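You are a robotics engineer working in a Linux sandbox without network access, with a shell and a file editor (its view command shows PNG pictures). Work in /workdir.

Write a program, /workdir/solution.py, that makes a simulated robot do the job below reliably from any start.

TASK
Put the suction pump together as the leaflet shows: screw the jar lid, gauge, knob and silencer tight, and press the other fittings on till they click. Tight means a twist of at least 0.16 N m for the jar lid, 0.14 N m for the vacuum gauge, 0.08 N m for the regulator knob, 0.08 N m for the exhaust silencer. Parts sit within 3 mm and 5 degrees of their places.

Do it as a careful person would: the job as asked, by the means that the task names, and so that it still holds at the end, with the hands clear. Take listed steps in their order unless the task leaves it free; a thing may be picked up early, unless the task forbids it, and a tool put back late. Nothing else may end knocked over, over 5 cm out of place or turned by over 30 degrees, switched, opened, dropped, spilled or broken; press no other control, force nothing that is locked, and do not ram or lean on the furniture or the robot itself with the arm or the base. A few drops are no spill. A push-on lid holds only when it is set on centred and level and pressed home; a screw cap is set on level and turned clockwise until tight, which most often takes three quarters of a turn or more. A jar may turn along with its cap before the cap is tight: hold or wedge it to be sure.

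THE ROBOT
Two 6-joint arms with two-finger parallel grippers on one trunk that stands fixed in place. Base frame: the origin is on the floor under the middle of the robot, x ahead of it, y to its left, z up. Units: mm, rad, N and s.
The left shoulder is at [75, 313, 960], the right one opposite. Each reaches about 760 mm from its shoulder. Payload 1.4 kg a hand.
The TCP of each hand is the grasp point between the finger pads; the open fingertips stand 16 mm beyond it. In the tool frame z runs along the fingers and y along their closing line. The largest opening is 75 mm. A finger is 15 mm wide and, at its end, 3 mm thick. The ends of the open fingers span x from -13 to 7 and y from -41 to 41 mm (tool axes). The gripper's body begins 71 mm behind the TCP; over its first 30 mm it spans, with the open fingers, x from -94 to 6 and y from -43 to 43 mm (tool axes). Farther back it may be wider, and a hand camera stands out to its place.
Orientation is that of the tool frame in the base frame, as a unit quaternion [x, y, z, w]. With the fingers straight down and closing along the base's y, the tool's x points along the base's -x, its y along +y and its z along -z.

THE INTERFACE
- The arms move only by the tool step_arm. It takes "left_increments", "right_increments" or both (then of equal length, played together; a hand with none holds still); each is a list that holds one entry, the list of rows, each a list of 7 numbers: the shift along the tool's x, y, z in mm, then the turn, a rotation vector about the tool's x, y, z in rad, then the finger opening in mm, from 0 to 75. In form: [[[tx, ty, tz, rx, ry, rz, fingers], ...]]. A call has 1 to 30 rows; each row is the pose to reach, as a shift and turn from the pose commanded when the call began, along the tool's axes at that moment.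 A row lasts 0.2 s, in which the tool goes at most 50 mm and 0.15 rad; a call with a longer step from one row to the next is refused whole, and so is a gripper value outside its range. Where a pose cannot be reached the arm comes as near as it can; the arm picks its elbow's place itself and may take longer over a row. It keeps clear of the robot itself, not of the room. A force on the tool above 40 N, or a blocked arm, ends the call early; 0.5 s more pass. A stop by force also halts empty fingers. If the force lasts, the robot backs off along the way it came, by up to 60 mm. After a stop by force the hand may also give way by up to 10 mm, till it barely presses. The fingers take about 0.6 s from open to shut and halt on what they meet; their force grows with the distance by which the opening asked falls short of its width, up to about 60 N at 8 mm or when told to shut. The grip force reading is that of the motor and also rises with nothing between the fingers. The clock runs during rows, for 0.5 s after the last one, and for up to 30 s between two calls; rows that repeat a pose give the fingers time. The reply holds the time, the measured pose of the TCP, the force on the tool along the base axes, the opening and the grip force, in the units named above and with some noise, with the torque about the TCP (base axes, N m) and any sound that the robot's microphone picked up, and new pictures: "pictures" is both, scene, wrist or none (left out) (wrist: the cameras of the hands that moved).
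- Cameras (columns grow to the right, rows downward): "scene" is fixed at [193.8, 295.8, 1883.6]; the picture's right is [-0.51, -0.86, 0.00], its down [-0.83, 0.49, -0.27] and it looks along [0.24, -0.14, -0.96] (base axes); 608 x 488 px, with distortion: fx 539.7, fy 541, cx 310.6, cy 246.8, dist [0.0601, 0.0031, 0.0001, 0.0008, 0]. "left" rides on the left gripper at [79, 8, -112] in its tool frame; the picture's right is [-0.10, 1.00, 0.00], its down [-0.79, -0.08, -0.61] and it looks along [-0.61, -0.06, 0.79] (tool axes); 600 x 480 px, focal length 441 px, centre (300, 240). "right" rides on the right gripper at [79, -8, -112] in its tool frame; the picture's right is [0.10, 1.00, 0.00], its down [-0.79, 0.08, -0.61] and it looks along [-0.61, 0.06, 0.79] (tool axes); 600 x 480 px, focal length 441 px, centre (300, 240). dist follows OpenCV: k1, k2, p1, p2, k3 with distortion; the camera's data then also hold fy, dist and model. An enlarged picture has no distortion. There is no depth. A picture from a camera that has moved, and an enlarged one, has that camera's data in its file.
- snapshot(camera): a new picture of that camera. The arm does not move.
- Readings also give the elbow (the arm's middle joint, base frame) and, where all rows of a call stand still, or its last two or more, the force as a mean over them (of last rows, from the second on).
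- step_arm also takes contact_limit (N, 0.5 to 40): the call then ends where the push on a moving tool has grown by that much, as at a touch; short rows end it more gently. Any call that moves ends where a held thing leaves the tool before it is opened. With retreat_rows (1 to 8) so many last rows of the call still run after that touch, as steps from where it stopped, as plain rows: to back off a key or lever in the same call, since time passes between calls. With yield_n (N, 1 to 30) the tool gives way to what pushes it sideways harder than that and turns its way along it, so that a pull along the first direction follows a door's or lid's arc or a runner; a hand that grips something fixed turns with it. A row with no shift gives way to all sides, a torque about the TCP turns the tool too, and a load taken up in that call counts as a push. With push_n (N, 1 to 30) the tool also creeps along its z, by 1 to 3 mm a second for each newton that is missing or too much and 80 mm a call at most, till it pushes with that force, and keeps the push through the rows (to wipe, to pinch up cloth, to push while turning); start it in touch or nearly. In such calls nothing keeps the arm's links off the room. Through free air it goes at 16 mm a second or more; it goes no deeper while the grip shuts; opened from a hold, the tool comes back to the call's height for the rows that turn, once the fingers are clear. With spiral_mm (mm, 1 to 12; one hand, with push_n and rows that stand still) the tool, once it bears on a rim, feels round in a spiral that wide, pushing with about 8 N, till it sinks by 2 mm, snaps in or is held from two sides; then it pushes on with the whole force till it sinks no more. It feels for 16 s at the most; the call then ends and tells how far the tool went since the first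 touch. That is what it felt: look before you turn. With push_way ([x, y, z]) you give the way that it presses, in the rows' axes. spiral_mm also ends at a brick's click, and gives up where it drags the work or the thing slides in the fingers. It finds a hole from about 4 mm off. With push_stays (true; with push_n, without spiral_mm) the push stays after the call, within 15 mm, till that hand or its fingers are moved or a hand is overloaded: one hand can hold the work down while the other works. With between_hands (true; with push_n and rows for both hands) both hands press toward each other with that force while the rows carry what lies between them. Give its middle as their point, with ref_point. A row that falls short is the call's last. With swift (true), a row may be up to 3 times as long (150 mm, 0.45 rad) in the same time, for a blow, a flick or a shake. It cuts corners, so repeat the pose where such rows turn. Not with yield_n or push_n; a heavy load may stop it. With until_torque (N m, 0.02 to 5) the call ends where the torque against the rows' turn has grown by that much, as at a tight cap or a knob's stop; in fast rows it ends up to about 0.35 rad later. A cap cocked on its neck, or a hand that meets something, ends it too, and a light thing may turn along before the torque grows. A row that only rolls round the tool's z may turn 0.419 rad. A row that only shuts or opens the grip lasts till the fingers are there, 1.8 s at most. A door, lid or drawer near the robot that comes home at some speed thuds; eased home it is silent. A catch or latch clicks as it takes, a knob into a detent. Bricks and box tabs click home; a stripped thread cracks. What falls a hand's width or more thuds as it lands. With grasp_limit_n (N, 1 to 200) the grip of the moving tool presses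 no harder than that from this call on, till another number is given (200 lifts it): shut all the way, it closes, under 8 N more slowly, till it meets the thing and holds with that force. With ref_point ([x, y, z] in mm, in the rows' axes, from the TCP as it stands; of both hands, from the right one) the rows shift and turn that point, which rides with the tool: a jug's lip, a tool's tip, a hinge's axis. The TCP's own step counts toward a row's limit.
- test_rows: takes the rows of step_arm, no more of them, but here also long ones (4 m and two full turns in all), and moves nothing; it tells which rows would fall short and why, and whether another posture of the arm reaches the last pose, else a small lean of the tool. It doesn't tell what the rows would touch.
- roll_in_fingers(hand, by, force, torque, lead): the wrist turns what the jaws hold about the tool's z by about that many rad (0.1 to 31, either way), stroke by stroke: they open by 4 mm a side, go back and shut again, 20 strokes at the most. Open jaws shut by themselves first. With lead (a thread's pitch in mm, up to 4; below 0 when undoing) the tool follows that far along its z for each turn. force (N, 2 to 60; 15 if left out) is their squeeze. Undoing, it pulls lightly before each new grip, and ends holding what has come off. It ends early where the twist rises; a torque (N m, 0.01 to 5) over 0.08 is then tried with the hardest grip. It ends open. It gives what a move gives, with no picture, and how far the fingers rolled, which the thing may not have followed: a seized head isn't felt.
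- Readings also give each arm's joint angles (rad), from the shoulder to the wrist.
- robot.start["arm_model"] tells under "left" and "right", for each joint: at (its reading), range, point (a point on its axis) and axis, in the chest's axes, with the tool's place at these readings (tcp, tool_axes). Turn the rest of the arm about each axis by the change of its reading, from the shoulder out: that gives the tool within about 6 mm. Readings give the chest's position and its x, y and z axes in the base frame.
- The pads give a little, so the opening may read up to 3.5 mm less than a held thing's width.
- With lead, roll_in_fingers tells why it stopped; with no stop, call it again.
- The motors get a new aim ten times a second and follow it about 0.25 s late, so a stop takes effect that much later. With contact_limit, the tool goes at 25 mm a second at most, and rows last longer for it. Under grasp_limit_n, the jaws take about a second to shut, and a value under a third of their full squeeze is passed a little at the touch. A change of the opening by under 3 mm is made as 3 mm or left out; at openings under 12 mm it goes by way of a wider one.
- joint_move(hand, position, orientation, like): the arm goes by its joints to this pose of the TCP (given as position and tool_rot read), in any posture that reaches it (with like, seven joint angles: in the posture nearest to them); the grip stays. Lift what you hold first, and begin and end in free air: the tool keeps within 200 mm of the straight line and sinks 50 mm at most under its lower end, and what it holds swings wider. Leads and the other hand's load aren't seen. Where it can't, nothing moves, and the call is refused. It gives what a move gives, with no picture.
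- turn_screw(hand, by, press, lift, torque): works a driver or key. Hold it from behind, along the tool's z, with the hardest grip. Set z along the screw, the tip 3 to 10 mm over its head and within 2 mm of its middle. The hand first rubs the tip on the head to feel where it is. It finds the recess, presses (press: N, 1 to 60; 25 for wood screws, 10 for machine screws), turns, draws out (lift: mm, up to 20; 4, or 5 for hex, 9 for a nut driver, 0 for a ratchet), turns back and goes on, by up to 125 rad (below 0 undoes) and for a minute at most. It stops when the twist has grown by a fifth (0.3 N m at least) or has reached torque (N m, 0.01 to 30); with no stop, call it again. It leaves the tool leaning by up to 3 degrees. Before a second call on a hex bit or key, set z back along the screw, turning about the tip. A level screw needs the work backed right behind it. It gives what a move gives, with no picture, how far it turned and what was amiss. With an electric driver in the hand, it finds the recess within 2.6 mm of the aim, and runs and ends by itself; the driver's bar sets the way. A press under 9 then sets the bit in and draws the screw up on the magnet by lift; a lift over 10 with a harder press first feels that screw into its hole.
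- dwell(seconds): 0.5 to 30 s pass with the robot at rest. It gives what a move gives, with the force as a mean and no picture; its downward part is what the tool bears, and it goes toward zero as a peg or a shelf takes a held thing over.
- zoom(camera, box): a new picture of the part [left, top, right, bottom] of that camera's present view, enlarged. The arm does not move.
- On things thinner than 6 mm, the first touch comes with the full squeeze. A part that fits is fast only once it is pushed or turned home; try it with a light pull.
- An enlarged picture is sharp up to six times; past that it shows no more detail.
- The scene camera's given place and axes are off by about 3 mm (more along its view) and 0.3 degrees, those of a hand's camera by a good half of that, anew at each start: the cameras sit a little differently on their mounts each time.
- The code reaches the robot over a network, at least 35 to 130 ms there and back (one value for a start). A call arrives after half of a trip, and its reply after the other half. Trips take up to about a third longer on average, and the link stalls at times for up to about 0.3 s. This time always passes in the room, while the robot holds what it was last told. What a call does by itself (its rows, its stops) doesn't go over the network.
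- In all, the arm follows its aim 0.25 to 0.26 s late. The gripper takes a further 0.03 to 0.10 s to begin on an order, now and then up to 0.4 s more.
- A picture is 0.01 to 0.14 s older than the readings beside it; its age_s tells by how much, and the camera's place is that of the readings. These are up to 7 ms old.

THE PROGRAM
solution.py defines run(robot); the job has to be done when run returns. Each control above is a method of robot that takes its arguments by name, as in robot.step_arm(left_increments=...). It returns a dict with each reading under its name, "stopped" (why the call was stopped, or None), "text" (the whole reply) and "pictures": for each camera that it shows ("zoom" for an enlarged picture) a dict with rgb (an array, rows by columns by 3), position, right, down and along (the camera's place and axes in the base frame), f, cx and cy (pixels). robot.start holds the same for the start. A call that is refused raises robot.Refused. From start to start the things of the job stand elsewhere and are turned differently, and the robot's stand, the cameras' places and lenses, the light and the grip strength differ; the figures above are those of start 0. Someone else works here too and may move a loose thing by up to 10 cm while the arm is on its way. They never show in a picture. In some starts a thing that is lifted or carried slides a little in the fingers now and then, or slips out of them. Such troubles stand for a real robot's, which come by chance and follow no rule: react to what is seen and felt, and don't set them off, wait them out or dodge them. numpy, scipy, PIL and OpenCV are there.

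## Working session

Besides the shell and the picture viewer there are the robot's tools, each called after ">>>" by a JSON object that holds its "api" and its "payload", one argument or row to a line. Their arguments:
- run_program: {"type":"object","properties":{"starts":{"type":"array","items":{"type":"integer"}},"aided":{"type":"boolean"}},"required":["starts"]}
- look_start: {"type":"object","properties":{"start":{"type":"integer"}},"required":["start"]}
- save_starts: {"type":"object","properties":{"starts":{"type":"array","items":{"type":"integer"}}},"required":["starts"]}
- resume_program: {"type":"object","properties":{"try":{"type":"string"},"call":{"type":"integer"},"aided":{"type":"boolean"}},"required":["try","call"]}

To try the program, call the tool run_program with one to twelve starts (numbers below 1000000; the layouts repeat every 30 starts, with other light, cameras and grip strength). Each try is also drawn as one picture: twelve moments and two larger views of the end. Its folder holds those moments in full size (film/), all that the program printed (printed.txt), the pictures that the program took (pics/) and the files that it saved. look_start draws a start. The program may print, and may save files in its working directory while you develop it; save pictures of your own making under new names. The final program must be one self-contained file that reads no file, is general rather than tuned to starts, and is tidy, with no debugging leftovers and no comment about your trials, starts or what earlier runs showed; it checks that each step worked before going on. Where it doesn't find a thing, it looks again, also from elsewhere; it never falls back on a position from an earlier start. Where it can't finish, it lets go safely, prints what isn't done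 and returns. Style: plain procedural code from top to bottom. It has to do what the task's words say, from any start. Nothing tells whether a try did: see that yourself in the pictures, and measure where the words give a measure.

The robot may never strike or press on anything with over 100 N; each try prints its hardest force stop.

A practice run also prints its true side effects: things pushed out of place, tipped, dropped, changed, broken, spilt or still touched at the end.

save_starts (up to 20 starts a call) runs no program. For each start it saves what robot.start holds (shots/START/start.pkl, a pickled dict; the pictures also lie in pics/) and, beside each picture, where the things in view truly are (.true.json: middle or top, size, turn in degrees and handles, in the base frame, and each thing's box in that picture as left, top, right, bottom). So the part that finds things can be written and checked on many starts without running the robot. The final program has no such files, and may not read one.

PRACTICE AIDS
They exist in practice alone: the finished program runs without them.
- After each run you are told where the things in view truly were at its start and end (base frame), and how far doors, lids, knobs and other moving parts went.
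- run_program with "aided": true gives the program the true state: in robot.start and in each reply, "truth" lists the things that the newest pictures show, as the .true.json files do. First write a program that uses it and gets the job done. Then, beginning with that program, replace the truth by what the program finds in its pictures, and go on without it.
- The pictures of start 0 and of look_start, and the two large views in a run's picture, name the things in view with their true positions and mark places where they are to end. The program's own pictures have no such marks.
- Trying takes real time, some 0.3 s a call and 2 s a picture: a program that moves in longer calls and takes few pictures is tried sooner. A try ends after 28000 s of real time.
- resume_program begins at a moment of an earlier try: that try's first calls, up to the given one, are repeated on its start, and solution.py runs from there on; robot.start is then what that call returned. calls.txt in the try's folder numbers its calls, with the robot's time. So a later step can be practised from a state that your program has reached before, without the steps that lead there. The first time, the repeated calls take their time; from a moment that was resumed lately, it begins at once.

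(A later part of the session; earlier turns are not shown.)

```bash
cd /workdir && cat src/h_main.py && sed -n 1,330p src/g_hands.py
```

```text
# ---------------------------------------------------------------- the job


def check_ball(hand):
    """Looks down the cage for the ball."""
    mouth = seat_poses("ball")[0][:3, 3]
    goal = viewpoint(hand, mouth, (180, 280), lambda q, sight: sight[:, 2] + 0.01 * np.linalg.norm(q - arms[hand]["q"], axis=1))
    if goal is None:
        raise Setback("the cage can't be looked into")
    travel(hand, goal)
    view = look(hand)
    uv = project(view, apply(inverse(camera_pose(view)), mouth + np.vstack([circle(r, 16) for r in (3, 6, 8)])))
    return (sample(colour_features(view["image"])[..., 0], uv) > 0.25).mean() > 0.08


def shows_on_seat(name, views):
    """Whether views show a part on its seat, and all the way down if neither a click nor a tight thread has told so."""
    noted, seat = dict(world["things"][name]), pose_of(name)
    share = best_of(name, [seat], views, SEATED, MEDIUM)
    miss = difference(pose_of(name), seat)
    world["things"][name] = noted
    return share > 0.25 and (JOBS[name]["way"] == "screw" or clicked() or (length(miss[:3]) < 3 and length(miss[3:]) < 0.06))


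def inspect(name):
    """Pictures of a part on its seat from several sides; of the lid they also tell how far round it has come to rest."""
    views = look_round(middle_of(name), (200, 320))
    settle(views, None)
    if name == "lid":
        best_of(name, seat_poses(name), views, TURNING, NARROW)
        put(name, pose(rot_z(heading(world["things"][name]["pose"])), JOBS[name]["at"]), JOBS[name]["on"])
    return views


def check_seat(hand, name):
    """Looks at a part that has been put on, from several sides if one won't do. Returns whether it sits as it should."""
    return (name != "lid" and shows_on_seat(name, [look(hand)])) or shows_on_seat(name, inspect(name))


def finish(name, hand):
    """Tightens or tamps a part that is on its seat if it needs that, and checks it."""
    if JOBS[name]["way"] == "screw":
        hand = tighten(name)
    if name == "gasket":
        hand = tamp(name)
    if not (check_ball(hand) if name == "ball" else check_seat(hand, name)):
        lose(name)
        raise Setback("it isn't on its seat")
    world["fitted"].append(name)


def recover():
    """Brings both hands back into free air after a setback."""
    for hand in sorted(HANDS, key=lambda each: held_by(each) is not None):
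        arm, name = arms[hand], held_by(hand)
        if arm["push"].any():
            bear(hand, 0)
        if name and arm["opening"] < arm["hold"]["width"] - 7:
            lose(name)
        if not held_by(hand) and arm["grip"] < arm["opening"] - 3:
            set_grip(hand, min(arm["opening"] + 14, 75))
        if held_by(hand) and length(offset_of(name)) < JOBS[name]["entry"] + 10:
            lift(hand, 22)
        if arm_clearance(hand, true_joints(hand)) < 12:
            withdraw(hand)


def advance(name):
    """Takes a part one step further: finds it, picks it up, changes the grasp on it, puts it on or finishes it."""
    holder = parent_of(name)
    if "pump" in world["lost"]:
        search("pump")
    elif name not in world["things"] or name in world["lost"]:
        search(name)
    elif holder is None:
        pick(name)
    elif holder in HANDS:
        clear_away(OTHER[holder])
        seat = None if world["change"] else best_seat(holder, name)
        if seat is None:
            change_grasp(holder, name)
        else:
            put_on(holder, name, seat)
    else:
        finish(name, min(HANDS, key=lambda hand: length(pose_of(hand)[:3, 3] - middle_of(name))))


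def assemble(name):
    searches, world["doubted"] = 0, {}
    for _ in range(20):
        searches = 0 if name in world["things"] else searches + 1
        if name in world["fitted"] or searches > 2:
            return
        if not attempt(name, advance, name):
            attempt("backing off", recover)
            if name == "elbow":
                attempt("lid", inspect, "lid")
    if parent_of(name) in HANDS:
        attempt(name, lay_aside, parent_of(name), name)


def run(robot):
    begin(robot)
    if attempt("looking round", survey) or attempt("looking round again", survey):
        for _ in range(3):
            if all_seats_in_reach():
                break
            if not attempt("pump", tow_pump):
                attempt("backing off", recover)
                attempt("pump", search, "pump")
        for name in PARTS:
            if JOBS[name]["on"] in ["pump"] + world["fitted"]:
                assemble(name)
    for hand in HANDS:
        attempt("parking", clear_away, hand)
    missing = [name for name in PARTS if name not in world["fitted"]]
    print("Not fitted: " + ", ".join(missing) if missing else "The pump is assembled.")

# ---------------------------------------------------------------- looking closely

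IN_HAND = (1, 0.3, 1, 0.006, 0.02, 0.006)
SLID = (8, 0.5, 8, 0.03, 0.3, 0.03)
OFFERED = (5, 5, 5, 0.02, 0.02, 0.02)
SEATED = (1, 1, 3, 0.02, 0.02, 0.05)
TURNING = (0.7, 0.7, 0.7, 0.005, 0.005, 0.2)


def anchors():
    """The things whose places are sure, with how far each may still be off."""
    return {**dict.fromkeys(LANDMARKS, SETTLED), **dict.fromkeys(world["fitted"], FIXED)}


def refit(name, view):
    """Fits a held part to a view where it was, or as having slid or swung in the fingers if that is clearly better."""
    was, pivot = pose_of(name), pose_of(parent_of(name)) @ pose(None, PAD)
    near = best_of(name, [was], [view], IN_HAND, MEDIUM)
    trials = [(max(near + 0.08, KINDS[name]["proof"] - 0.05), world["things"][name])]
    for angle in [0] if name == "ball" else np.linspace(-0.6, 0.6, 7):
        share = best_of(name, [pivot @ pose(rot_y(angle)) @ inverse(pivot) @ was], [view], SLID, WIDE)
        trials.append((share - 0.45 * length(difference(pose_of(name), was)[3:]), world["things"][name]))
    world["things"][name] = max(trials, key=lambda trial: trial[0])[1]


def doubt(name):
    """Calls for a search for a thing that doesn't show, unless one has just borne its place out."""
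    place = middle_of(name)
    if length(world["doubted"].get(name, 0) - place) > 8:
        world["doubted"][name] = world["lost"][name] = place
        raise Setback(f"the {name} doesn't show where it was")


def look(hand):
    """Takes a picture, and corrects by it the pose of the arm and of what it holds."""
    view = snap(hand)
    if held_by(hand):
        refit(held_by(hand), view)
    pump = pose_of("pump")
    support = fit([view], anchors(), SCATTERED)
    shares, counts = np.array([support[name] for name in ["pump"] + world["fitted"]]).T
    if counts.sum() > 100 and shares @ counts < 0.2 * counts.sum():
        put("pump", pump)
        doubt("pump")
    arms[hand]["error"] = view["error"]
    return view


def look_round(place, distances=(260, 380)):
    """Pictures of whatever is at a place from several sides, by the hand that is busy or else the nearer one."""
    hand, views = min(HANDS, key=lambda each: 0 if held_by(each) else length(shoulder(each) - place)), []
    column = np.array([[(*place[:2], floor_height(place) + height, 5)] for height in range(30, 220, 10)])
    point = column[np.argmax(clearance(column) > 0), 0, :3]
    clear_away(OTHER[hand])
    for _ in range(4):
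        look_from_elsewhere(hand, point, views, None if held_by(hand) else 75, distances)
    return views


def settle(views, moved):
    """Fits views to the pump and the trays, finding anew any that isn't where it was. Returns whether the pump shows well."""
    for name, (share, count) in fit(copies(views), dict.fromkeys(LANDMARKS, FIXED)).items():
        if name == moved or (count > 100 and share < 0.7 * KINDS[name]["proof"]):
            poses = [T for T in guesses(name, views)[:3]
                     if name == "pump" or length(difference(T, pose_of(name)) * (1, 1, 1, 0, 0, 100)) < 150]
            best_of(name, [pose_of(name)] + poses, views, STANDING, WIDEST)
    share, count = fit(views, anchors())["pump"]
    return share * count > KINDS["pump"]["proof"] * max(count, 300)


def find_again(name, views):
    """Searches views for a lost part, first at its seat. Returns whether it was found."""
    work, seat = JOBS[name], seat_poses(name)[0]
    put(name, seat)
    near = best_views(views, middle_of(name), 4)
    poses = [shifted(seat, work[height] * UP) for height in ("rest", "entry")]
    if len(near) > 1 and best_of(name, poses, near, TUMBLED, WIDE[1:]) > KINDS[name]["proof"] + 0.08:
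        if name == "gasket" and length(offset_of(name) * (1, 1, 0.4)) < 4:
            put(name, seat)
            pass_to(name, work["on"])
        if length(offset_of(name)[:2]) < 15:
            return True
    return find(name, views, fallen=True)


def turns_up(name, views):
    pump_shows = settle(views, name)
    return find_again(name, views) if name in PARTS else pump_shows


def search(name):
    """Looks for a thing round the place where it was last, and then all over the table."""
    place = world["lost"].pop(name, None)
    if name in PARTS:
        world["things"].pop(name, None)
    world["unseen top"] = TABLE_Z + (100 if name in PARTS else 190)
    try:
        views = [] if place is None else look_round(place)
        if views and turns_up(name, views):
            return
        for hand in HANDS:
            clear_away(OTHER[hand])
            views += scan(hand)
        turns_up(name, views)
    finally:
        world["unseen top"] = TABLE_Z - 60


# ---------------------------------------------------------------- fine moves

LANDING = np.array([0.002, 0.004, 0.004, 0.003, 0.003, 0.003])


def trim(hand, goal, point, weights):
    """Brings the tool nearer to a goal pose with as few joints as will do, while friction holds the others."""
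    arm, offset, stuck = arms[hand], pose(None, apply(inverse(goal), point)), np.zeros(6)
    weights = np.array(weights)
    for _ in range(4):
        here, before = tool_pose(arm), arm["q"]
        miss = weights * difference(goal @ offset, here @ offset)
        effects = weights[:, None] * jacobian(hand, true_joints(hand), offset[:3, 3])
        options = [(miss @ miss - 0.6, None)]
        for count in (1, 2, 3, 4):
            for joints in map(list, combinations(range(6), count)):
                step = np.zeros(6)
                step[joints] = np.linalg.lstsq(effects[:, joints], miss, rcond=None)[0]
                options.append((((effects @ step - miss) ** 2).sum() + ((effects * LANDING)[:, joints] ** 2).sum() / 2, step))
        step = min(options, key=lambda option: option[0])[1]
        if step is None:
            return
        lead = np.sign(step) * (1 + 0.25 * np.maximum(stuck * np.sign(step), 0))
        drive(hand, [holding(hand, before + step, lead)] * 2)
        stuck += np.sign(step) * (np.abs(arm["q"] - before) < 0.4 * np.abs(step))


def bear(hand, force):
    """Makes the arm, where it is, push down with a force."""
    arm = arms[hand]
    arm["push"] = -force * UP
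    goal = holding(hand, arm["q"])
    drive(hand, np.vstack([np.linspace(arm["command"], goal, 4)[1:], goal]))


def clear_away(hand):
    if length(true_joints(hand) - PARKED) > 0.3:
        travel(hand, PARKED, rest=0)


# ---------------------------------------------------------------- taking and letting go


def roomy_opening(T, name, width, slack):
    """The widest useful opening at which the fingers keep clear of other things."""
    openings = np.minimum(width + np.linspace(slack, 10, 4), 75)
    balls = np.array([carried(T, hand_balls(opening)) for opening in openings])
    gaps = clearance(balls + (0, 0, 9, 0), [name], 5) + clearance(balls, [name], 0)
    return float(openings[np.argmax(gaps + openings / 12)])


def approach(hand, name, index):
    """Brings the open hand to just short of a grasp, and looks."""
    goal, place = pose_of(name) @ grasps_of(name)[index], JOBS[name]["holds"][index[0]]
    slack = 14 if parent_of(name) in HANDS else place["slack"]
    travel(hand, joints_at(hand, backed(goal)), roomy_opening(goal, name, place["width"], slack))
    return look(hand)


def take(hand, name, index):
    """Closes a hand, which has approached a part, on it; a little farther back if the fingers catch more than that."""
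    arm, grasp, place = arms[hand], grasps_of(name)[index], JOBS[name]["holds"][index[0]]
    goal, wide = pose_of(name) @ grasp, arm["grip"]
    goal = backed(goal, np.clip(-0.5 - clearance(carried(goal, hand_balls(wide)), [name]), 0, SHALLOWER))
    glide(hand, [backed(goal, 30), goal])
    if length(difference(goal, tool_pose(arm))[:3]) > 12:
        raise Setback("something is in the hand's way")
    for back in (0, 2, 4):
        if back:
            set_grip(hand, wide)
        trim(hand, backed(goal, back), apply(goal, PAD), (0.6, 0.6, 1.2 if name == "ball" else 0.6, 20, 20, 20))
        held = inverse(tool_pose(arm)) @ pose_of(name)
        set_grip(hand, 0, JOBS[name]["squeeze"])
        if arm["opening"] < place["width"] + 2.4:
            break
    if not -5 < arm["opening"] - place["width"] < 2.4:
        raise Setback(f"the fingers closed to {arm['opening']:.0f} mm, which isn't its width")
    centre = apply(held, place["frame"][:3, 3])
    squared = pose(swing(held[:3, :3] @ grasp[:3, 1], np.array([0, 1.0, 0])), centre * (1, 0, 1))
    put(name, squared @ shifted(held, -centre), hand)
    arm["hold"] = place


def withdraw(hand):
    """Backs the hand off, or lifts it if it holds something, as far as it gains room by that."""
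    T = tool_pose(arms[hand])
    ways = np.array([shifted(T, way * UP) if held_by(hand) else backed(T, way) for way in (60, 50, 40, 30, 15)])
    ways = ways[joint_room(hand, joints_at(hand, ways)) > -0.02]
    if len(ways):
        glide(hand, [ways[np.rint(arm_clearance(hand, joints_at(hand, ways)) / 4).argmax()]], 16, rest=2)


def let_go(hand, name, slack=20):
    set_grip(hand, roomy_opening(tool_pose(arms[hand]), name, arms[hand]["opening"] + 2, slack))
    withdraw(hand)


def offset_of(name):
    """Where a part is in relation to its seat."""
    return pose_of(name)[:3, 3] - seat_poses(name)[0][:3, 3]


def leave_on_seat(hand, name, T):
    """Lets go of a part that is in its seat, turned about as pose T is."""
    seat = min(seat_poses(name), key=lambda seat: length(difference(seat, T)[3:]))
    put(name, shifted(seat, -46 * UP if name == "ball" else 0))
    pass_to(name, JOBS[name]["on"])
    world["lost"].pop(name, None)
    let_go(hand, name)


def lift(hand, height):
    """Lifts a held part by a height, and clear of its seat if it is in there; one that holds fast there is left."""
    name, T = held_by(hand), tool_pose(arms[hand])
    seated = length(offset_of(name)[:2]) < 15
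    height = max(height, seated * (JOBS[name]["entry"] + 16 - offset_of(name)[2]))
    glide(hand, [shifted(T, height * UP)], rest=int(seated))
    if seated and tool_pose(arms[hand])[2, 3] - T[2, 3] < 0.4 * height:
        bear(hand, 0)
        leave_on_seat(hand, name, pose_of(name))
        raise Setback("it holds fast in its seat")


def pick(name):
    """Picks a loose part up, after a last look at it."""
    hand, index, world["change"] = choose_grasp(name)
    clear_away(OTHER[hand])
    view = approach(hand, name, index)
    was, place = pose_of(name), middle_of(name)
    if best_of(name, [was], [view], RESTING, WIDE[1:]) < 0.7 * KINDS[name]["proof"]:
        put(name, was)
        doubt(name)
    if length(middle_of(name) - place) > 8:
        raise Setback("it has shifted")
    world["doubted"].pop(name, None)
    take(hand, name, index)
    lift(hand, 45)


def hand_over(hand, name, index, T):
    """Holds a part out at pose T, where the other hand takes it with a grasp."""
    travel(hand, joints_at(hand, T @ grasp_on(name)))
    look(hand)
    view = approach(OTHER[hand], name, index)
    held = dict(world["things"][name])
    best_of(name, [pose_of(name)], [view], OFFERED, WIDE)
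    try:
        take(OTHER[hand], name, index)
    except Setback:
        world["things"][name] = held
        raise
    let_go(hand, name, 10)


def set_down(hand, name, T):
    """Sets a held part down at pose T."""
    travel(hand, joints_at(hand, shifted(T, 35 * UP) @ grasp_on(name)))
    look(hand)
    goal = T @ grasp_on(name)
    glide(hand, [shifted(goal, 8 * UP)], rest=0)
    glide(hand, [shifted(goal, -2 * UP)], 4)
    put(name, resting_pose(name, T[:3, :3], middle_of(name)))
    let_go(hand, name)


def change_grasp(hand, name):
    """Passes a part that can't be fitted as it is held to the other hand, or stands it where it can be taken anew."""
    seats = {each: seat_costs(each, name) for each in HANDS}
    for way in sorted(CHANGES, key=lambda way: way != world["change"]):
        plan = plan_change(way, hand, name, grasp_on(name), arms[hand]["hold"]["width"], seats)
        if plan:
            world["change"] = None
            index, T = plan
            return set_down(hand, name, T) if index is None else hand_over(hand, name, index, T)
    lay_aside(hand, name)


def lay_aside(hand, name):
    """Lays a held part on a free place: so that it rests there, or else with the hand coming straight down."""
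    grasp = grasp_on(name)
    for R in ways_to_rest(name, grasp) + [DOWN @ grasp[:3, :3].T]:
        T = plan_setting_down(hand, name, grasp, arms[hand]["opening"], R)
        if T is not None:
            return set_down(hand, name, T)
    raise Setback("there is no free place for it")


def tow_pump():
    """Pulls the pump a little nearer by one of its sockets or studs, and finds it anew."""
    hand, index, way = plan_towing()
    clear_away(OTHER[hand])
    approach(hand, "pump", index)
    T = pose_of("pump")
    take(hand, "pump", index)
    put("pump", T)
    world["lost"]["pump"] = middle_of("pump")
    begun, hinges, _ = chain(hand, true_joints(hand))
    arms[hand]["push"] = 20 * unit(hinges[3] - begun[:3, 3])
    glide(hand, [shifted(tool_pose(arms[hand]), 1.15 * way)], 3)
    bear(hand, 0)
    put("pump", shifted(T, (forward(hand, true_joints(hand)) - begun)[:3, 3] * (1, 1, 0)))
    let_go(hand, "pump")
    search("pump")


# ---------------------------------------------------------------- putting on

# The growth of torque (N m) that means tight, and the squeeze times width (N mm) that makes the pads slip at about twice that.
TIGHT, TWIST = 0.3, 1250


def tool_over(name, seat, height, yaw=0.0):
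    return shifted(seat_poses(name)[seat], height * UP) @ pose(rot_z(yaw)) @ grasp_on(name)


def clicked():
    return "snap" in world["heard"]


def lower(hand, name, seat, height, aside, pace):
    """Lets a held part down to a height over its seat, with a little twist to and fro if a sliding fit sticks."""
```

```bash
cd /workdir && sed -n 330,480p src/g_hands.py && cat src/f_plan.py
```

```text
    """Lets a held part down to a height over its seat, with a little twist to and fro if a sliding fit sticks."""
    glide(hand, [shifted(tool_over(name, seat, height), aside)], pace)
    if JOBS[name]["way"] == "set" and offset_of(name)[2] > height + 8:
        glide(hand, [shifted(tool_over(name, seat, height, yaw), aside) for yaw in (0.07, -0.07, 0)], 5)


def lead_in(hand, name, seat, aside):
    """Holds a part just over its seat, looks, and lets it down gently. Returns whether it went in."""
    way, entry, rest = (JOBS[name][key] for key in ("way", "entry", "rest"))
    glide(hand, [tool_over(name, seat, entry + 16), tool_over(name, seat, entry + 5)], rest=2)
    look(hand)
    keyed = KINDS[name]["period"] and way != "screw"
    goal = shifted(tool_over(name, seat, entry + 5), aside)
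    trim(hand, goal, pose_of(name)[:3, 3], (1.3, 1.3, 0.2, 35, 35, 55 if keyed else 1))
    if way == "set":
        lower(hand, name, seat, entry - 16, aside, 4)
        if offset_of(name)[2] > entry - 5:
            return False
    lower(hand, name, seat, rest - 4, aside, 7 if way == "set" else 4)
    return length(offset_of(name)[:2]) < 8 and offset_of(name)[2] < max(entry + 1, rest + 2)


def push_down(hand, forces, done):
    """Pushes down harder and harder, until that is done or the arm no longer bears up."""
    for force in np.unique(np.minimum(forces, hardest_push(hand, true_joints(hand)))):
        bear(hand, force)
        if done() or not 0.5 * force - 5 < arms[hand]["force"][2] < 33:
            break
    bear(hand, 0)


def press_home(hand, name):
    """Pushes a held part down till it clicks or is at the bottom of its seat. Returns whether it went home."""
    if JOBS[name]["way"] == "set":
        push_down(hand, (11, 19, 28), lambda: offset_of(name)[2] < 1)
        return abs(offset_of(name)[2]) < 4
    if not clicked():
        set_grip(hand, 0)
        push_down(hand, (7, 14, 20, 25, 30, 34, 38), clicked)
    return clicked()


def tamp(name):
    """Presses a ring that lies on its seat home with the tips of half-open fingers. Returns the hand that did so."""
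    hand, grasp = plan_tamping(name, 36)
    clear_away(OTHER[hand])
    travel(hand, joints_at(hand, shifted(pose_of(name) @ grasp, 26 * UP)), 36)
    look(hand)
    T = pose_of(name) @ grasp
    trim(hand, shifted(T, 22 * UP), apply(T, PAD), (0.8, 0.8, 0.2, 10, 10, 1))
    glide(hand, [shifted(T, 3 * UP)], 4)
    for force in (12, 20, 28, 0):
        bear(hand, min(force, hardest_push(hand, true_joints(hand))))
    withdraw(hand)
    return hand


def turn(hand, name, T, angles, pace, rest=0, **options):
    """Takes the tool round a part's seat, through angles counted clockwise from pose T. Returns whether torque stopped it."""
    centre = pose(None, seat_poses(name)[0][:3, 3])
    poses = centre @ pose(rot_z(-angles)) @ inverse(centre) @ T
    return drive(hand, commands_along(hand, joints_at(hand, poses), pace, rest), **options)


def grip_anew(hand, name):
    """Opens the fingers so that a part in its seat can right itself, and closes them again."""
    T = pose_of(name)
    set_grip(hand, min(arms[hand]["opening"] + 8, 75))
    set_grip(hand, 0, JOBS[name]["squeeze"])
    put(name, pose(swing(T[:3, 2], UP) @ T[:3, :3], T[:3, 3]))
    pass_to(name, hand)


def start_thread(hand, name, seat):
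    """Turns a part on to its thread under a light push. Returns whether it then withstands a light pull."""
    arm, T = arms[hand], shifted(tool_over(name, seat, 0), offset_of(name))
    costs = pose_costs(hand, seat_poses(name) @ grasp_on(name), arm["opening"], [name], 2)
    arm["push"] = -4 * UP
    turn(hand, name, T, np.linspace(0.05, STEP * np.clip(stroke_lengths(costs)[seat], 1, 3), 8), 25, until_torque=TIGHT)
    arm["push"] = 0 * UP
    if JOBS[name]["on"] == "pump":
        T = tool_pose(arm)
        glide(hand, [shifted(T, 9 * UP)], 5)
        if tool_pose(arm)[2, 3] - T[2, 3] > 5:
            return False
    bear(hand, 0)
    return True


def insert(hand, name, seat):
    """Lets a part into its seat and presses it home or starts its thread; if that fails, again a little to the side."""
    way = JOBS[name]["way"]
    for k in range(5):
        aside = rot_z(2.4 * k) @ (np.sqrt(max(k - 1, 0)), 0, 0)
        if lead_in(hand, name, seat, aside) or clicked():
            if way == "screw" and k > 0 and offset_of(name)[2] < JOBS[name]["rest"] + 2:
                grip_anew(hand, name)
            if way == "lay" or (start_thread(hand, name, seat) if way == "screw" else press_home(hand, name)):
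                return
        if way == "screw" or k == 4:
            lift(hand, 22)
    world["change"] = CHANGES[0]
    raise Setback("it doesn't go in")


def put_on(hand, name, seat):
    """Brings a held part to its seat, puts it in and lets it go. One that has clicked or dropped in counts as put on."""
    work = JOBS[name]
    travel(hand, joints_at(hand, tool_over(name, seat, work["entry"] + 22)))
    look(hand)
    world["heard"] = ""
    try:
        insert(hand, name, seat)
    except Setback:
        if not clicked() and (held_by(hand) or work["way"] in ("screw", "press")):
            raise
    leave_on_seat(hand, name, seat_poses(name)[seat])


def tighten(name):
    """Screws a started part down stroke by stroke, until two strokes running end at the torque of a tight thread."""
    hand, index, angle = plan_strokes(name)
    arm, width = arms[hand], JOBS[name]["holds"][0]["width"]
    clear_away(OTHER[hand])
    approach(hand, name, index)
    T, wide, stops = shifted(pose_of(name), 2.5 * UP) @ grasps_of(name)[index], min(width + 18, 75), 0
    glide(hand, [backed(T, 30), T])
    for _ in range(int(9 * 2 * np.pi / angle)):
        set_grip(hand, 0, TWIST / width)
        if abs(arm["opening"] - width) > 5:
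            lose(name)
            raise Setback("it has come off its thread")
        stopped = turn(hand, name, T, np.linspace(0.05, angle, 30), 25 if stops else 42, until_torque=TIGHT)
        stops = stops + 1 if stopped else 0
        if stops == 2:
            let_go(hand, name)
            return hand
        set_grip(hand, wide)
        reached = angle / 2 - wrapped(heading(tool_pose(arm) @ inverse(T)) + angle / 2)
        turn(hand, name, T, np.linspace(reached, 0, 30), 70, rest=1, swift=True)
    lose(name)
    raise Setback("it doesn't get tight")

# ---------------------------------------------------------------- how each part is held and where it goes

ANY, SQUARE, ACROSS = tuple(range(24)), (0, 6, 12, 18), (0, 12)
STEP = np.pi / 12
SHALLOWER = 3
CHANGES = ("hand over", "set down", "hand over and back")
LEANS = np.radians((-150, -130, -110, -90, -70, -50, -33, -22, -11, 0, 10, 20, 30, 40, 48, 55, 63, 75, 90, 110, 130, 150, 180))


def hold(at, width, sides=ANY, cost=0.0, slack=26):
    """A place for the pads by which a part can be fitted, with the azimuths (in steps) that suit it."""
    return {"frame": pose(None, at), "width": width, "sides": list(sides), "cost": cost, "final": True, "slack": slack}


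def spare(at, width, sides=ANY, cost=0.0, rolled=False):
    """A hold that is only good for moving a part; rolled, the fingers close along its axis."""
    return {**hold(at, width, sides, cost), "frame": pose(rot_x(rolled * np.pi / 2), at), "final": False}


def job(way, on, at, entry, rest, holds, squeeze=30, stands=True):
    """How a part is fitted, on what and where, and how far above that it first touches and comes to rest."""
    return {"way": way, "on": on, "at": np.array(at, float), "entry": entry, "rest": rest, "holds": holds, "squeeze": squeeze,
            "stands": stands}


JOBS = {
    "pump": job("tow", None, (0, 0, 0), 0, 0,
                [spare(np.add(at, 11 * UP), width, cost=3 - width / 7) for at, width in
                 ((HANDLE_SOCKETS[0], 18.4), (HANDLE_SOCKETS[1], 18.4), (FILTER_PORT, 21.4), (GAUGE_STUD, 12.2))]
                + [spare(np.add(HOLSTER_SOCKET, 18 * UP), 31.6)], 200),
    "jar": job("set", "pump", POCKET, 35, 0,
               [hold((0, 0, 70), 56, SQUARE), hold((0, 0, 95), 48, cost=1), spare((0, 0, 18), 56, SQUARE)], 25),
    "cage": job("set", "jar", (0, 0, 64), 36, 0,
                [hold((0, 0, 48), 24, slack=12), spare((0, 0, 10), 24), spare((0, 0, 22), 24), spare((0, 0, 36), 48)], 20),
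    "ball": job("lay", "cage", (0, 0, 49), 1, 3, [hold((0, 0, 13), 14)], 15),
    "gasket": job("lay", "cage", (0, 0, 38), 10, 7, [hold((0, 0, 5.5), 47)], 5),
    "lid": job("screw", "jar", (0, 0, 89.6), 17.5, 4, [hold((0, 0, 15), 58), hold((0, 0, 22), 58, cost=1), spare((0, 0, 6), 58)]),
    "silencer": job("screw", "pump", SILENCER_STUD, 11.5, 4,
                    [hold((0, 0, 30), 25), hold((0, 0, 21), 25, cost=0.5), hold((0, 0, 37), 25, cost=1.5), spare((0, 0, 4), 22),
                     spare((0, 0, 20), 40, ACROSS, 1.5, rolled=True)]),
    "knob": job("screw", "pump", KNOB_STUD, 11.5, 8,
                [hold((0, 0, 21), 28), hold((0, 0, 26), 28, cost=1.5), spare((0, 0, 3), 19.4), spare((0, 0, 16), 28)]),
    "gauge": job("screw", "pump", GAUGE_STUD, 11.5, 3,
                 [hold((0, 0, 22), 43.6), hold((0, 0, 27), 43.6, cost=1.5), spare((0, 0, 2), 22.8), spare((0, 0, 17), 43.6)]),
    "elbow": job("press", "lid", (0, -20.3, 26.3), 13.5, 8,
                 [hold((0, 0, 17), 14, (5, 6, 7, 17, 18, 19)), hold((0, 0, 23), 14, (5, 6, 7, 17, 18, 19), 1),
                  hold((0, -6.5, 19), 27, ACROSS, 1), spare((0, 0, 2), 14), spare((0, 0, 13), 26, ACROSS, 1, rolled=True),
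                  spare((0, -16, 19), 8.5, cost=1, rolled=True)]),
    "filter": job("press", "pump", FILTER_PORT, 12.2, 8,
                  [hold((0, 0, 42.5), 10.8), hold((0, 0, 22), 44, cost=0.3), spare((0, 0, 3), 11.8)], stands=False),
    "holster": job("set", "pump", HOLSTER_SOCKET, 24.7, 0,
                   [hold((0, 0, 72), 23.6), hold((0, 0, 82), 23.6, cost=0.5), spare((0, 0, 14), 23.6), spare((0, 0, 36), 23.6)]),
    "pipe": job("press", "pump", (-46.3, 0, DECK + 32), 14, 8,
                [hold((27, 0, 41.3), 11.8, ACROSS), spare((-24, 0, 41.3), 11.8, ACROSS), spare((-41.5, 0, 10), 15.4),
                 spare((41.5, 0, 10), 18)]
                + [spare((x, 0, 41.3), 11.8, ACROSS, 0.5, rolled=True) for x in (-24, 24)]),
    "wand": job("set", "holster", (0, 0, 4), 81, 0, [hold((0, 0, 109), 14.8), spare((0, 0, 80), 14.8)], stands=False),
    "handle": job("press", "pump", (45.15, 59.9, DECK), 15.1, 9,
                  [hold((0, 0, 57), 17.4, ACROSS)] + [spare((x, 0, z), 15.8) for x in (-42, 42) for z in (23, 38)]
                  + [spare((x, 0, 58), 14, ACROSS, 0.5, rolled=True) for x in (-23, 23)], stands=False),
}


def seat_poses(name):
    """The poses, alike by symmetry, in which a part may be put on."""
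    base = pose_of(JOBS[name]["on"]) @ pose(None, JOBS[name]["at"])
    period = STEP if JOBS[name]["way"] == "screw" else KINDS[name]["period"] or STEP
    return base @ pose(rot_z(np.arange(0, 6.28, period)))


def grasps_of(name):
    """Tool poses in a part's frame, by hold, lean and azimuth."""
    R = rot_z(STEP * np.arange(24)) @ rot_y(-LEANS)[:, None] @ DOWN
    return np.array([place["frame"] @ pose(R, -R @ PAD) for place in JOBS[name]["holds"]])


def grasp_on(name):
    """The tool's pose in the frame of the part that it holds."""
    return inverse(world["things"][name]["pose"])


def padded(balls):
    """The balls, with a margin round all but those of the fingers."""
    return balls + np.where(balls[..., 3:] > 12, (0, 0, 0, 4), 0)


def grasp_costs(name):
    """What each grasp costs in itself; infinite where it doesn't suit or the hand would meet the part."""
    grasps = grasps_of(name)
    costs = np.full(grasps.shape[:3], np.inf)
    for k, place in enumerate(JOBS[name]["holds"]):
        balls = carried(grasps[k][:, place["sides"]], padded(hand_balls(place["width"] + 3)))
        costs[k][:, place["sides"]] = np.where(gap_to(balls, name, np.eye(4), 2) > -1, place["cost"], np.inf)
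    return costs


def backed(T, distance=40):
    return T @ pose(None, (0, 0, -distance))


def pose_costs(hand, T, width, without, leeway=0):
    """What it costs to have the tool at each pose and to back out of it; infinite where it can't, even with some leeway."""
    q = joints_at(hand, T)
    room = np.minimum(joint_room(hand, q), joint_room(hand, joints_at(hand, backed(T)))) + leeway / 80
    low = carried(T, BODY_BALLS)
    usable = (room > 0) & ((low[..., 2] - low[..., 3]).min(-1) > TABLE_Z + 3)
    costs = np.full(room.shape, np.inf)
    if usable.any():
        T, q, balls = T[usable], q[usable], hand_balls(width + 10)
        at, behind = arm_balls(hand, q, balls), carried(backed(T), balls)
        shut = carried(T, hand_balls(width)[balls[:, 2] > 5])
        grown = np.concatenate([shut, padded(at)], -2)
        beside = np.minimum(clearance(at + (0, 0, 9, 0), without, 14), clearance(behind, without, 14)) + leeway
        downward = np.arccos(np.clip(-T[:, 2, 2], -1, 1))
        cost = (downward ** 2 + 0.4 * (q[:, 4] - np.pi / 2) ** 2 + 0.08 * q[:, 5] ** 2 + 0.05 / (room[usable] + 0.03)
                + 6 / np.maximum(beside, 1))
        costs[usable] = np.where((clearance(grown, without, 2) > -1.5 - leeway) & (beside > 2) & (trunk_gap(behind) > 3), cost, np.inf)
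    return costs


def lifting_costs(hand, T, rise, leeway=0):
    """Nothing where the tool can go straight up from each pose, else infinite."""
    return np.where(joint_room(hand, joints_at(hand, shifted(T, rise * UP))) > -leeway / 80, 0, np.inf)


def stroke_lengths(costs):
    """For each azimuth, how many steps the tool can turn clockwise from there."""
    free = np.stack([np.roll(costs, k, -1) < np.inf for k in range(13)])
    return np.maximum(np.cumprod(free, 0).sum(0) - 1, 0)


def hardest_push(hand, q):
    """The downward force at which the soft joints give so far that the arm counts as blocked."""
    effects = np.nan_to_num(jacobian(hand, q, PAD))
    return 0.67 / (np.linalg.norm((effects[..., 3:, :] * effects[..., 2:3, :] / 1000 / STIFFNESS).sum(-1), axis=-1) + 1e-9)


def blindness(hand, name, T):
    """For each tool pose at a part's seat, what it costs if the camera is lower than the seat or something is in front of it."""
    above = shifted(T, (JOBS[name]["entry"] + 5) * UP)
    sight = carried(above, np.c_[np.linspace(mount(hand)[:3, 3], PAD, 14)[:-3], np.zeros(11)])
    lower = sight[..., 0, 2] < seat_poses(name)[0][2, 3] + JOBS[name]["entry"] + 5
    return 4 * lower + 1.5 * (clearance(sight, [name], 1) < 0)


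def fitting_costs(hand, name, T, width, leeway=0):
    """What it costs to fit a part with the tool at poses that are listed by azimuth along the last axis."""
    work = JOBS[name]
    lowest = shifted(T, 3 * UP) if work["way"] == "lay" else T
    costs = pose_costs(hand, lowest, width, [name], leeway) + lifting_costs(hand, T, work["entry"] + 24, leeway)
    costs += blindness(hand, name, T)
    if work["way"] == "screw":
        costs[stroke_lengths(costs) < 1] = np.inf
    if work["way"] == "press":
        costs += ((38 if name == "pipe" else 34) / hardest_push(hand, joints_at(hand, T))) ** 10
    return costs


def seat_costs(hand, name, leeway=0):
    """What it costs to fit a part with each grasp."""
    grasps, seats = grasps_of(name), seat_poses(name)
    costs = np.full(grasps.shape[:3], np.inf)
    for k, place in enumerate(JOBS[name]["holds"]):
        if place["final"]:
            costs[k] = fitting_costs(hand, name, seats[0] @ grasps[k], place["width"], leeway)
    if name == "ball":
        return np.full(costs.shape, costs.min())
    return np.min([np.roll(costs, k, -1) for k in range(0, 24, 24 // len(seats))], 0) + grasp_costs(name)


def pick_costs(hand, name, T, leeway=0):
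    """What it costs to pick a part at pose T up with each grasp, which may be a little shallower if need be."""
    grasps, costs = grasps_of(name), grasp_costs(name)
    for k, place in enumerate(JOBS[name]["holds"]):
        suits = costs[k] < np.inf
        tools = backed(T @ grasps[k][suits], SHALLOWER)
        costs[k][suits] += pose_costs(hand, tools, place["width"], [name], leeway) + lifting_costs(hand, tools, 50, leeway)
    return costs


def all_seats_in_reach():
    """Whether every part can be fitted in its turn, even with the pump a little farther off and the elbow on the far side."""
    things = dict(world["things"])
    put("pump", shifted(pose_of("pump"), (8, 0, 0)))
    reached = True
    for name in PARTS:
        reached = reached and any(seat_costs(hand, name).min() < 9 for hand in HANDS)
        put(name, min(seat_poses(name), key=lambda T: T[0, 1]))
    world["things"] = things
    return reached


def plan_towing():
    """The hand and grasp for pulling the pump nearer along the line of the hand, and the free way that it is to go."""
    T = pose_of("pump")
    tools = T @ grasps_of("pump")
    for k, *index in cheapest(np.array([pick_costs(hand, "pump", T) - 8 * tools[..., 0, 2] for hand in HANDS]), 40):
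        way = -45 * unit(tools[tuple(index)][:3, 2] * (1, 1, 0))
        if way[0] < -25 and clearance(part_balls("pump", shifted(T, way)), ["pump"]) > 3:
            return HANDS[k], tuple(index), way
    raise Setback("it can't be pulled nearer")


def cheapest(costs, count):
    """The indices of the least finite costs, best first."""
    order = np.argsort(costs, axis=None)[:count]
    return [np.unravel_index(k, costs.shape) for k in order if costs.flat[k] < np.inf]


def best_seat(hand, name):
    """Which of a held part's seat poses suits the arm best, or None."""
    held, width = world["things"][name]["pose"], arms[hand]["opening"]
    if name == "ball":
        grasps = grasps_of(name)[0]
        for index in cheapest(fitting_costs(hand, name, seat_poses(name)[0] @ grasps, width), 1):
            R = grasps[index][:3, :3].T
            put(name, pose(R, apply(held, SHAPES[name]["middle"]) - R @ SHAPES[name]["middle"]), hand)
            return 0
    costs = fitting_costs(hand, name, seat_poses(name) @ inverse(held), width, 2)
    return costs.argmin() if arms[hand]["hold"]["final"] and costs.min() < np.inf else None


def plan_tamping(name, opening):
    """The hand and grasp that suit best for pressing on a part that is on its seat."""
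    grasps = grasps_of(name)[0]
    tools = shifted(pose_of(name) @ grasps, 3 * UP)
    costs = [fitting_costs(hand, name, tools, opening) + np.nan_to_num(np.abs(joints_at(hand, tools) - true_joints(hand))).max(-1)
             for hand in HANDS]
    for k, *index in cheapest(np.array(costs), 1):
        return HANDS[k], grasps[tuple(index)]
    raise Setback("no hand can press it down")


def plan_strokes(name):
    """The hand, the grasp and the angle of the longest easy stroke for screwing a started part down."""
    tools, width = pose_of(name) @ grasps_of(name)[0], JOBS[name]["holds"][0]["width"]
    costs = np.array([pose_costs(hand, tools, min(width + 8, 65), [name]) for hand in HANDS]) + grasp_costs(name)[0]
    worst = np.maximum.accumulate([np.roll(costs, k, -1) for k in range(13)])[1:]
    for steps, k, *index in cheapest(worst + 30 / np.arange(1, 13)[:, None, None, None], 1):
        return HANDS[k], (0, *index), STEP * (steps + 1)
    raise Setback("no hand can turn it")


# ---------------------------------------------------------------- changing the grasp


def ways_to_rest(name, grasp):
    """The turns in which a held part can lie or stand, the one in which the tool comes most steeply first."""
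    rests = KINDS[name]["rests"][0 if JOBS[name]["stands"] else 1:]
    spins = rot_z(np.arange(0, 6.28, KINDS[name]["period"] or STEP))
    rests = [min(R @ spins, key=lambda R: R[2] @ grasp[:3, 2]) for R in rests]
    return sorted(rests, key=lambda R: R[2] @ grasp[:3, 2])


def plan_setting_down(hand, name, grasp, width, R, seats=None):
    """A free pose in which a hand can set a part down, tilted by R, and from which it can go to its seats; or None."""
    places = world["random"].uniform((180, -450, 0), (680, 600, 0), (2500, 3))
    places = places[work_area(places, -30)]
    places[:, 2] = floor_height(places)
    reach = np.linalg.norm((SHAPES[name]["corners"] - SHAPES[name]["middle"]) @ R[:2].T, axis=1).max()
    around = places[:, None] + np.vstack([circle(reach + 14, 16), circle(reach / 2, 6)])
    free = ((floor_height(around) == places[:, 2:]).all(1)
            & (clearance(np.concatenate([around + 7 * UP, 0 * around[..., :1]], -1), [name], 7) > 6))
    if not free.any():
        return None
    T = np.array([resting_pose(name, rot_z(world["random"].uniform(0, 2 * np.pi)) @ R, place) for place in places[free]])
    costs = pose_costs(hand, T @ grasp, width, [name]) + lifting_costs(hand, T @ grasp, 40) + np.abs(T[:, 1, 3]) / 150
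    options = []
    for index in cheapest(costs, 30):
        onward = min((pick_costs(each, name, T[index]) + seats[each]).min() for each in HANDS) if seats else 0
        if onward < np.inf:
            options.append((costs[index] + onward, T[index]))
        if len(options) == 4:
            break
    return min(options, key=lambda option: option[0], default=(0, None))[1]


def room_beside(name, grasp, width, costs):
    """Adds to the costs of a second hand's grasps what the nearness of the first hand costs."""
    first = carried(grasp, np.vstack([hand_balls(width), hand_balls(width + 10)[:2 * len(FINGER_BALLS)]]))
    grasps, costs = grasps_of(name), costs.copy()
    for k, place in enumerate(JOBS[name]["holds"]):
        costs[k][grasps[k][..., :3, 2] @ grasp[:3, 2] > 0.3] = np.inf
        usable = costs[k] < np.inf
        if usable.any():
            balls = hand_balls(place["width"] + 14)
            balls[:, 3] *= 1.4
            gaps = gap_between(carried(grasps[k][usable], balls), first)
            costs[k][usable] += np.where(gaps > 2.5, 15 / np.maximum(gaps, 1), np.inf)
    return costs


def plan_meeting(hand, grasp, second):
    """A pose in the air at which both hands reach a part with their grasps, or None."""
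    random = world["random"]
    T = pose(Rotation.from_quat(random.normal(size=(6000, 4))).as_matrix(), random.uniform((300, -120, 880), (520, 120, 1150), (6000, 3)))
    tools = {hand: T @ grasp, OTHER[hand]: T @ second}
    q = {each: joints_at(each, tools[each]) for each in HANDS}
    room = np.min([joint_room(each, joints_at(each, backed(tools[each], distance))) for each in HANDS for distance in (0, 45)], 0)
    for index in cheapest(np.where(room > 0.04, T[:, 2, 3] / 1500 - np.minimum(room, 0.25), np.inf), 40):
        balls = [arm_balls(each, q[each][index], BODY_BALLS) for each in HANDS]
        gaps = [min(clearance(own), trunk_gap(own), gap_between(own[:10], other)) for own, other in (balls, balls[::-1])]
        if min(gaps) > 35 and clearance(np.c_[T[index][None, :3, 3], 50]) > 40:
            return T[index]
    return None


def plan_handing_over(hand, name, grasp, width, seats, and_back):
    """The other hand's grasp and the part's pose for handing it over to be fitted, or to be handed back; or None."""
    costs = grasp_costs(name) + world["random"].uniform(0, 1, seats[hand].shape) if and_back else seats[OTHER[hand]]
    for index in cheapest(room_beside(name, grasp, width, costs), 8):
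        second, place = grasps_of(name)[index], JOBS[name]["holds"][index[0]]
        T = plan_meeting(hand, grasp, second)
        if T is not None and (not and_back or plan_handing_over(OTHER[hand], name, second, place["width"], seats, False)):
            return index, T
    return None


def plan_change(way, hand, name, grasp, width, seats):
    """The other hand's grasp (None to set the part down) and the part's pose for one way of changing grasps, or None."""
    if way != "set down":
        return plan_handing_over(hand, name, grasp, width, seats, way == "hand over and back")
    for R in ways_to_rest(name, grasp)[:2]:
        T = plan_setting_down(hand, name, grasp, width, R, seats) if R[2] @ grasp[:3, 2] < -0.2 else None
        if T is not None:
            return None, T
    return None


def choose_grasp(name, leeway=0):
    """The hand and grasp with which to pick a part up: one that also fits it, or else one that can be changed."""
    seats = {hand: seat_costs(hand, name, leeway / 3) for hand in HANDS}
    picks = np.array([pick_costs(hand, name, pose_of(name), leeway) for hand in HANDS])
    direct = picks + [seats[hand] for hand in HANDS]
    easiest = min(seats[hand].min() for hand in HANDS)
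    if direct.min() > picks.min() + easiest + 4:
        picks += world["random"].uniform(0, 1, picks.shape)
        for way in CHANGES:
            for k, *index in cheapest(np.where(picks == picks.min(-1, keepdims=True), picks, np.inf), 6 if way == "set down" else 40):
                index = tuple(index)
                if plan_change(way, HANDS[k], name, grasps_of(name)[index], JOBS[name]["holds"][index[0]]["width"], seats):
                    return HANDS[k], index, way
    for k, *index in cheapest(direct, 1):
        return HANDS[k], tuple(index), None
    for k, *index in cheapest(picks + easiest, 1):
        return HANDS[k], tuple(index), "set down"
    if leeway < 5:
        return choose_grasp(name, leeway + 2.5)
    lose(name)
    raise Setback("no grasp suits it")
```

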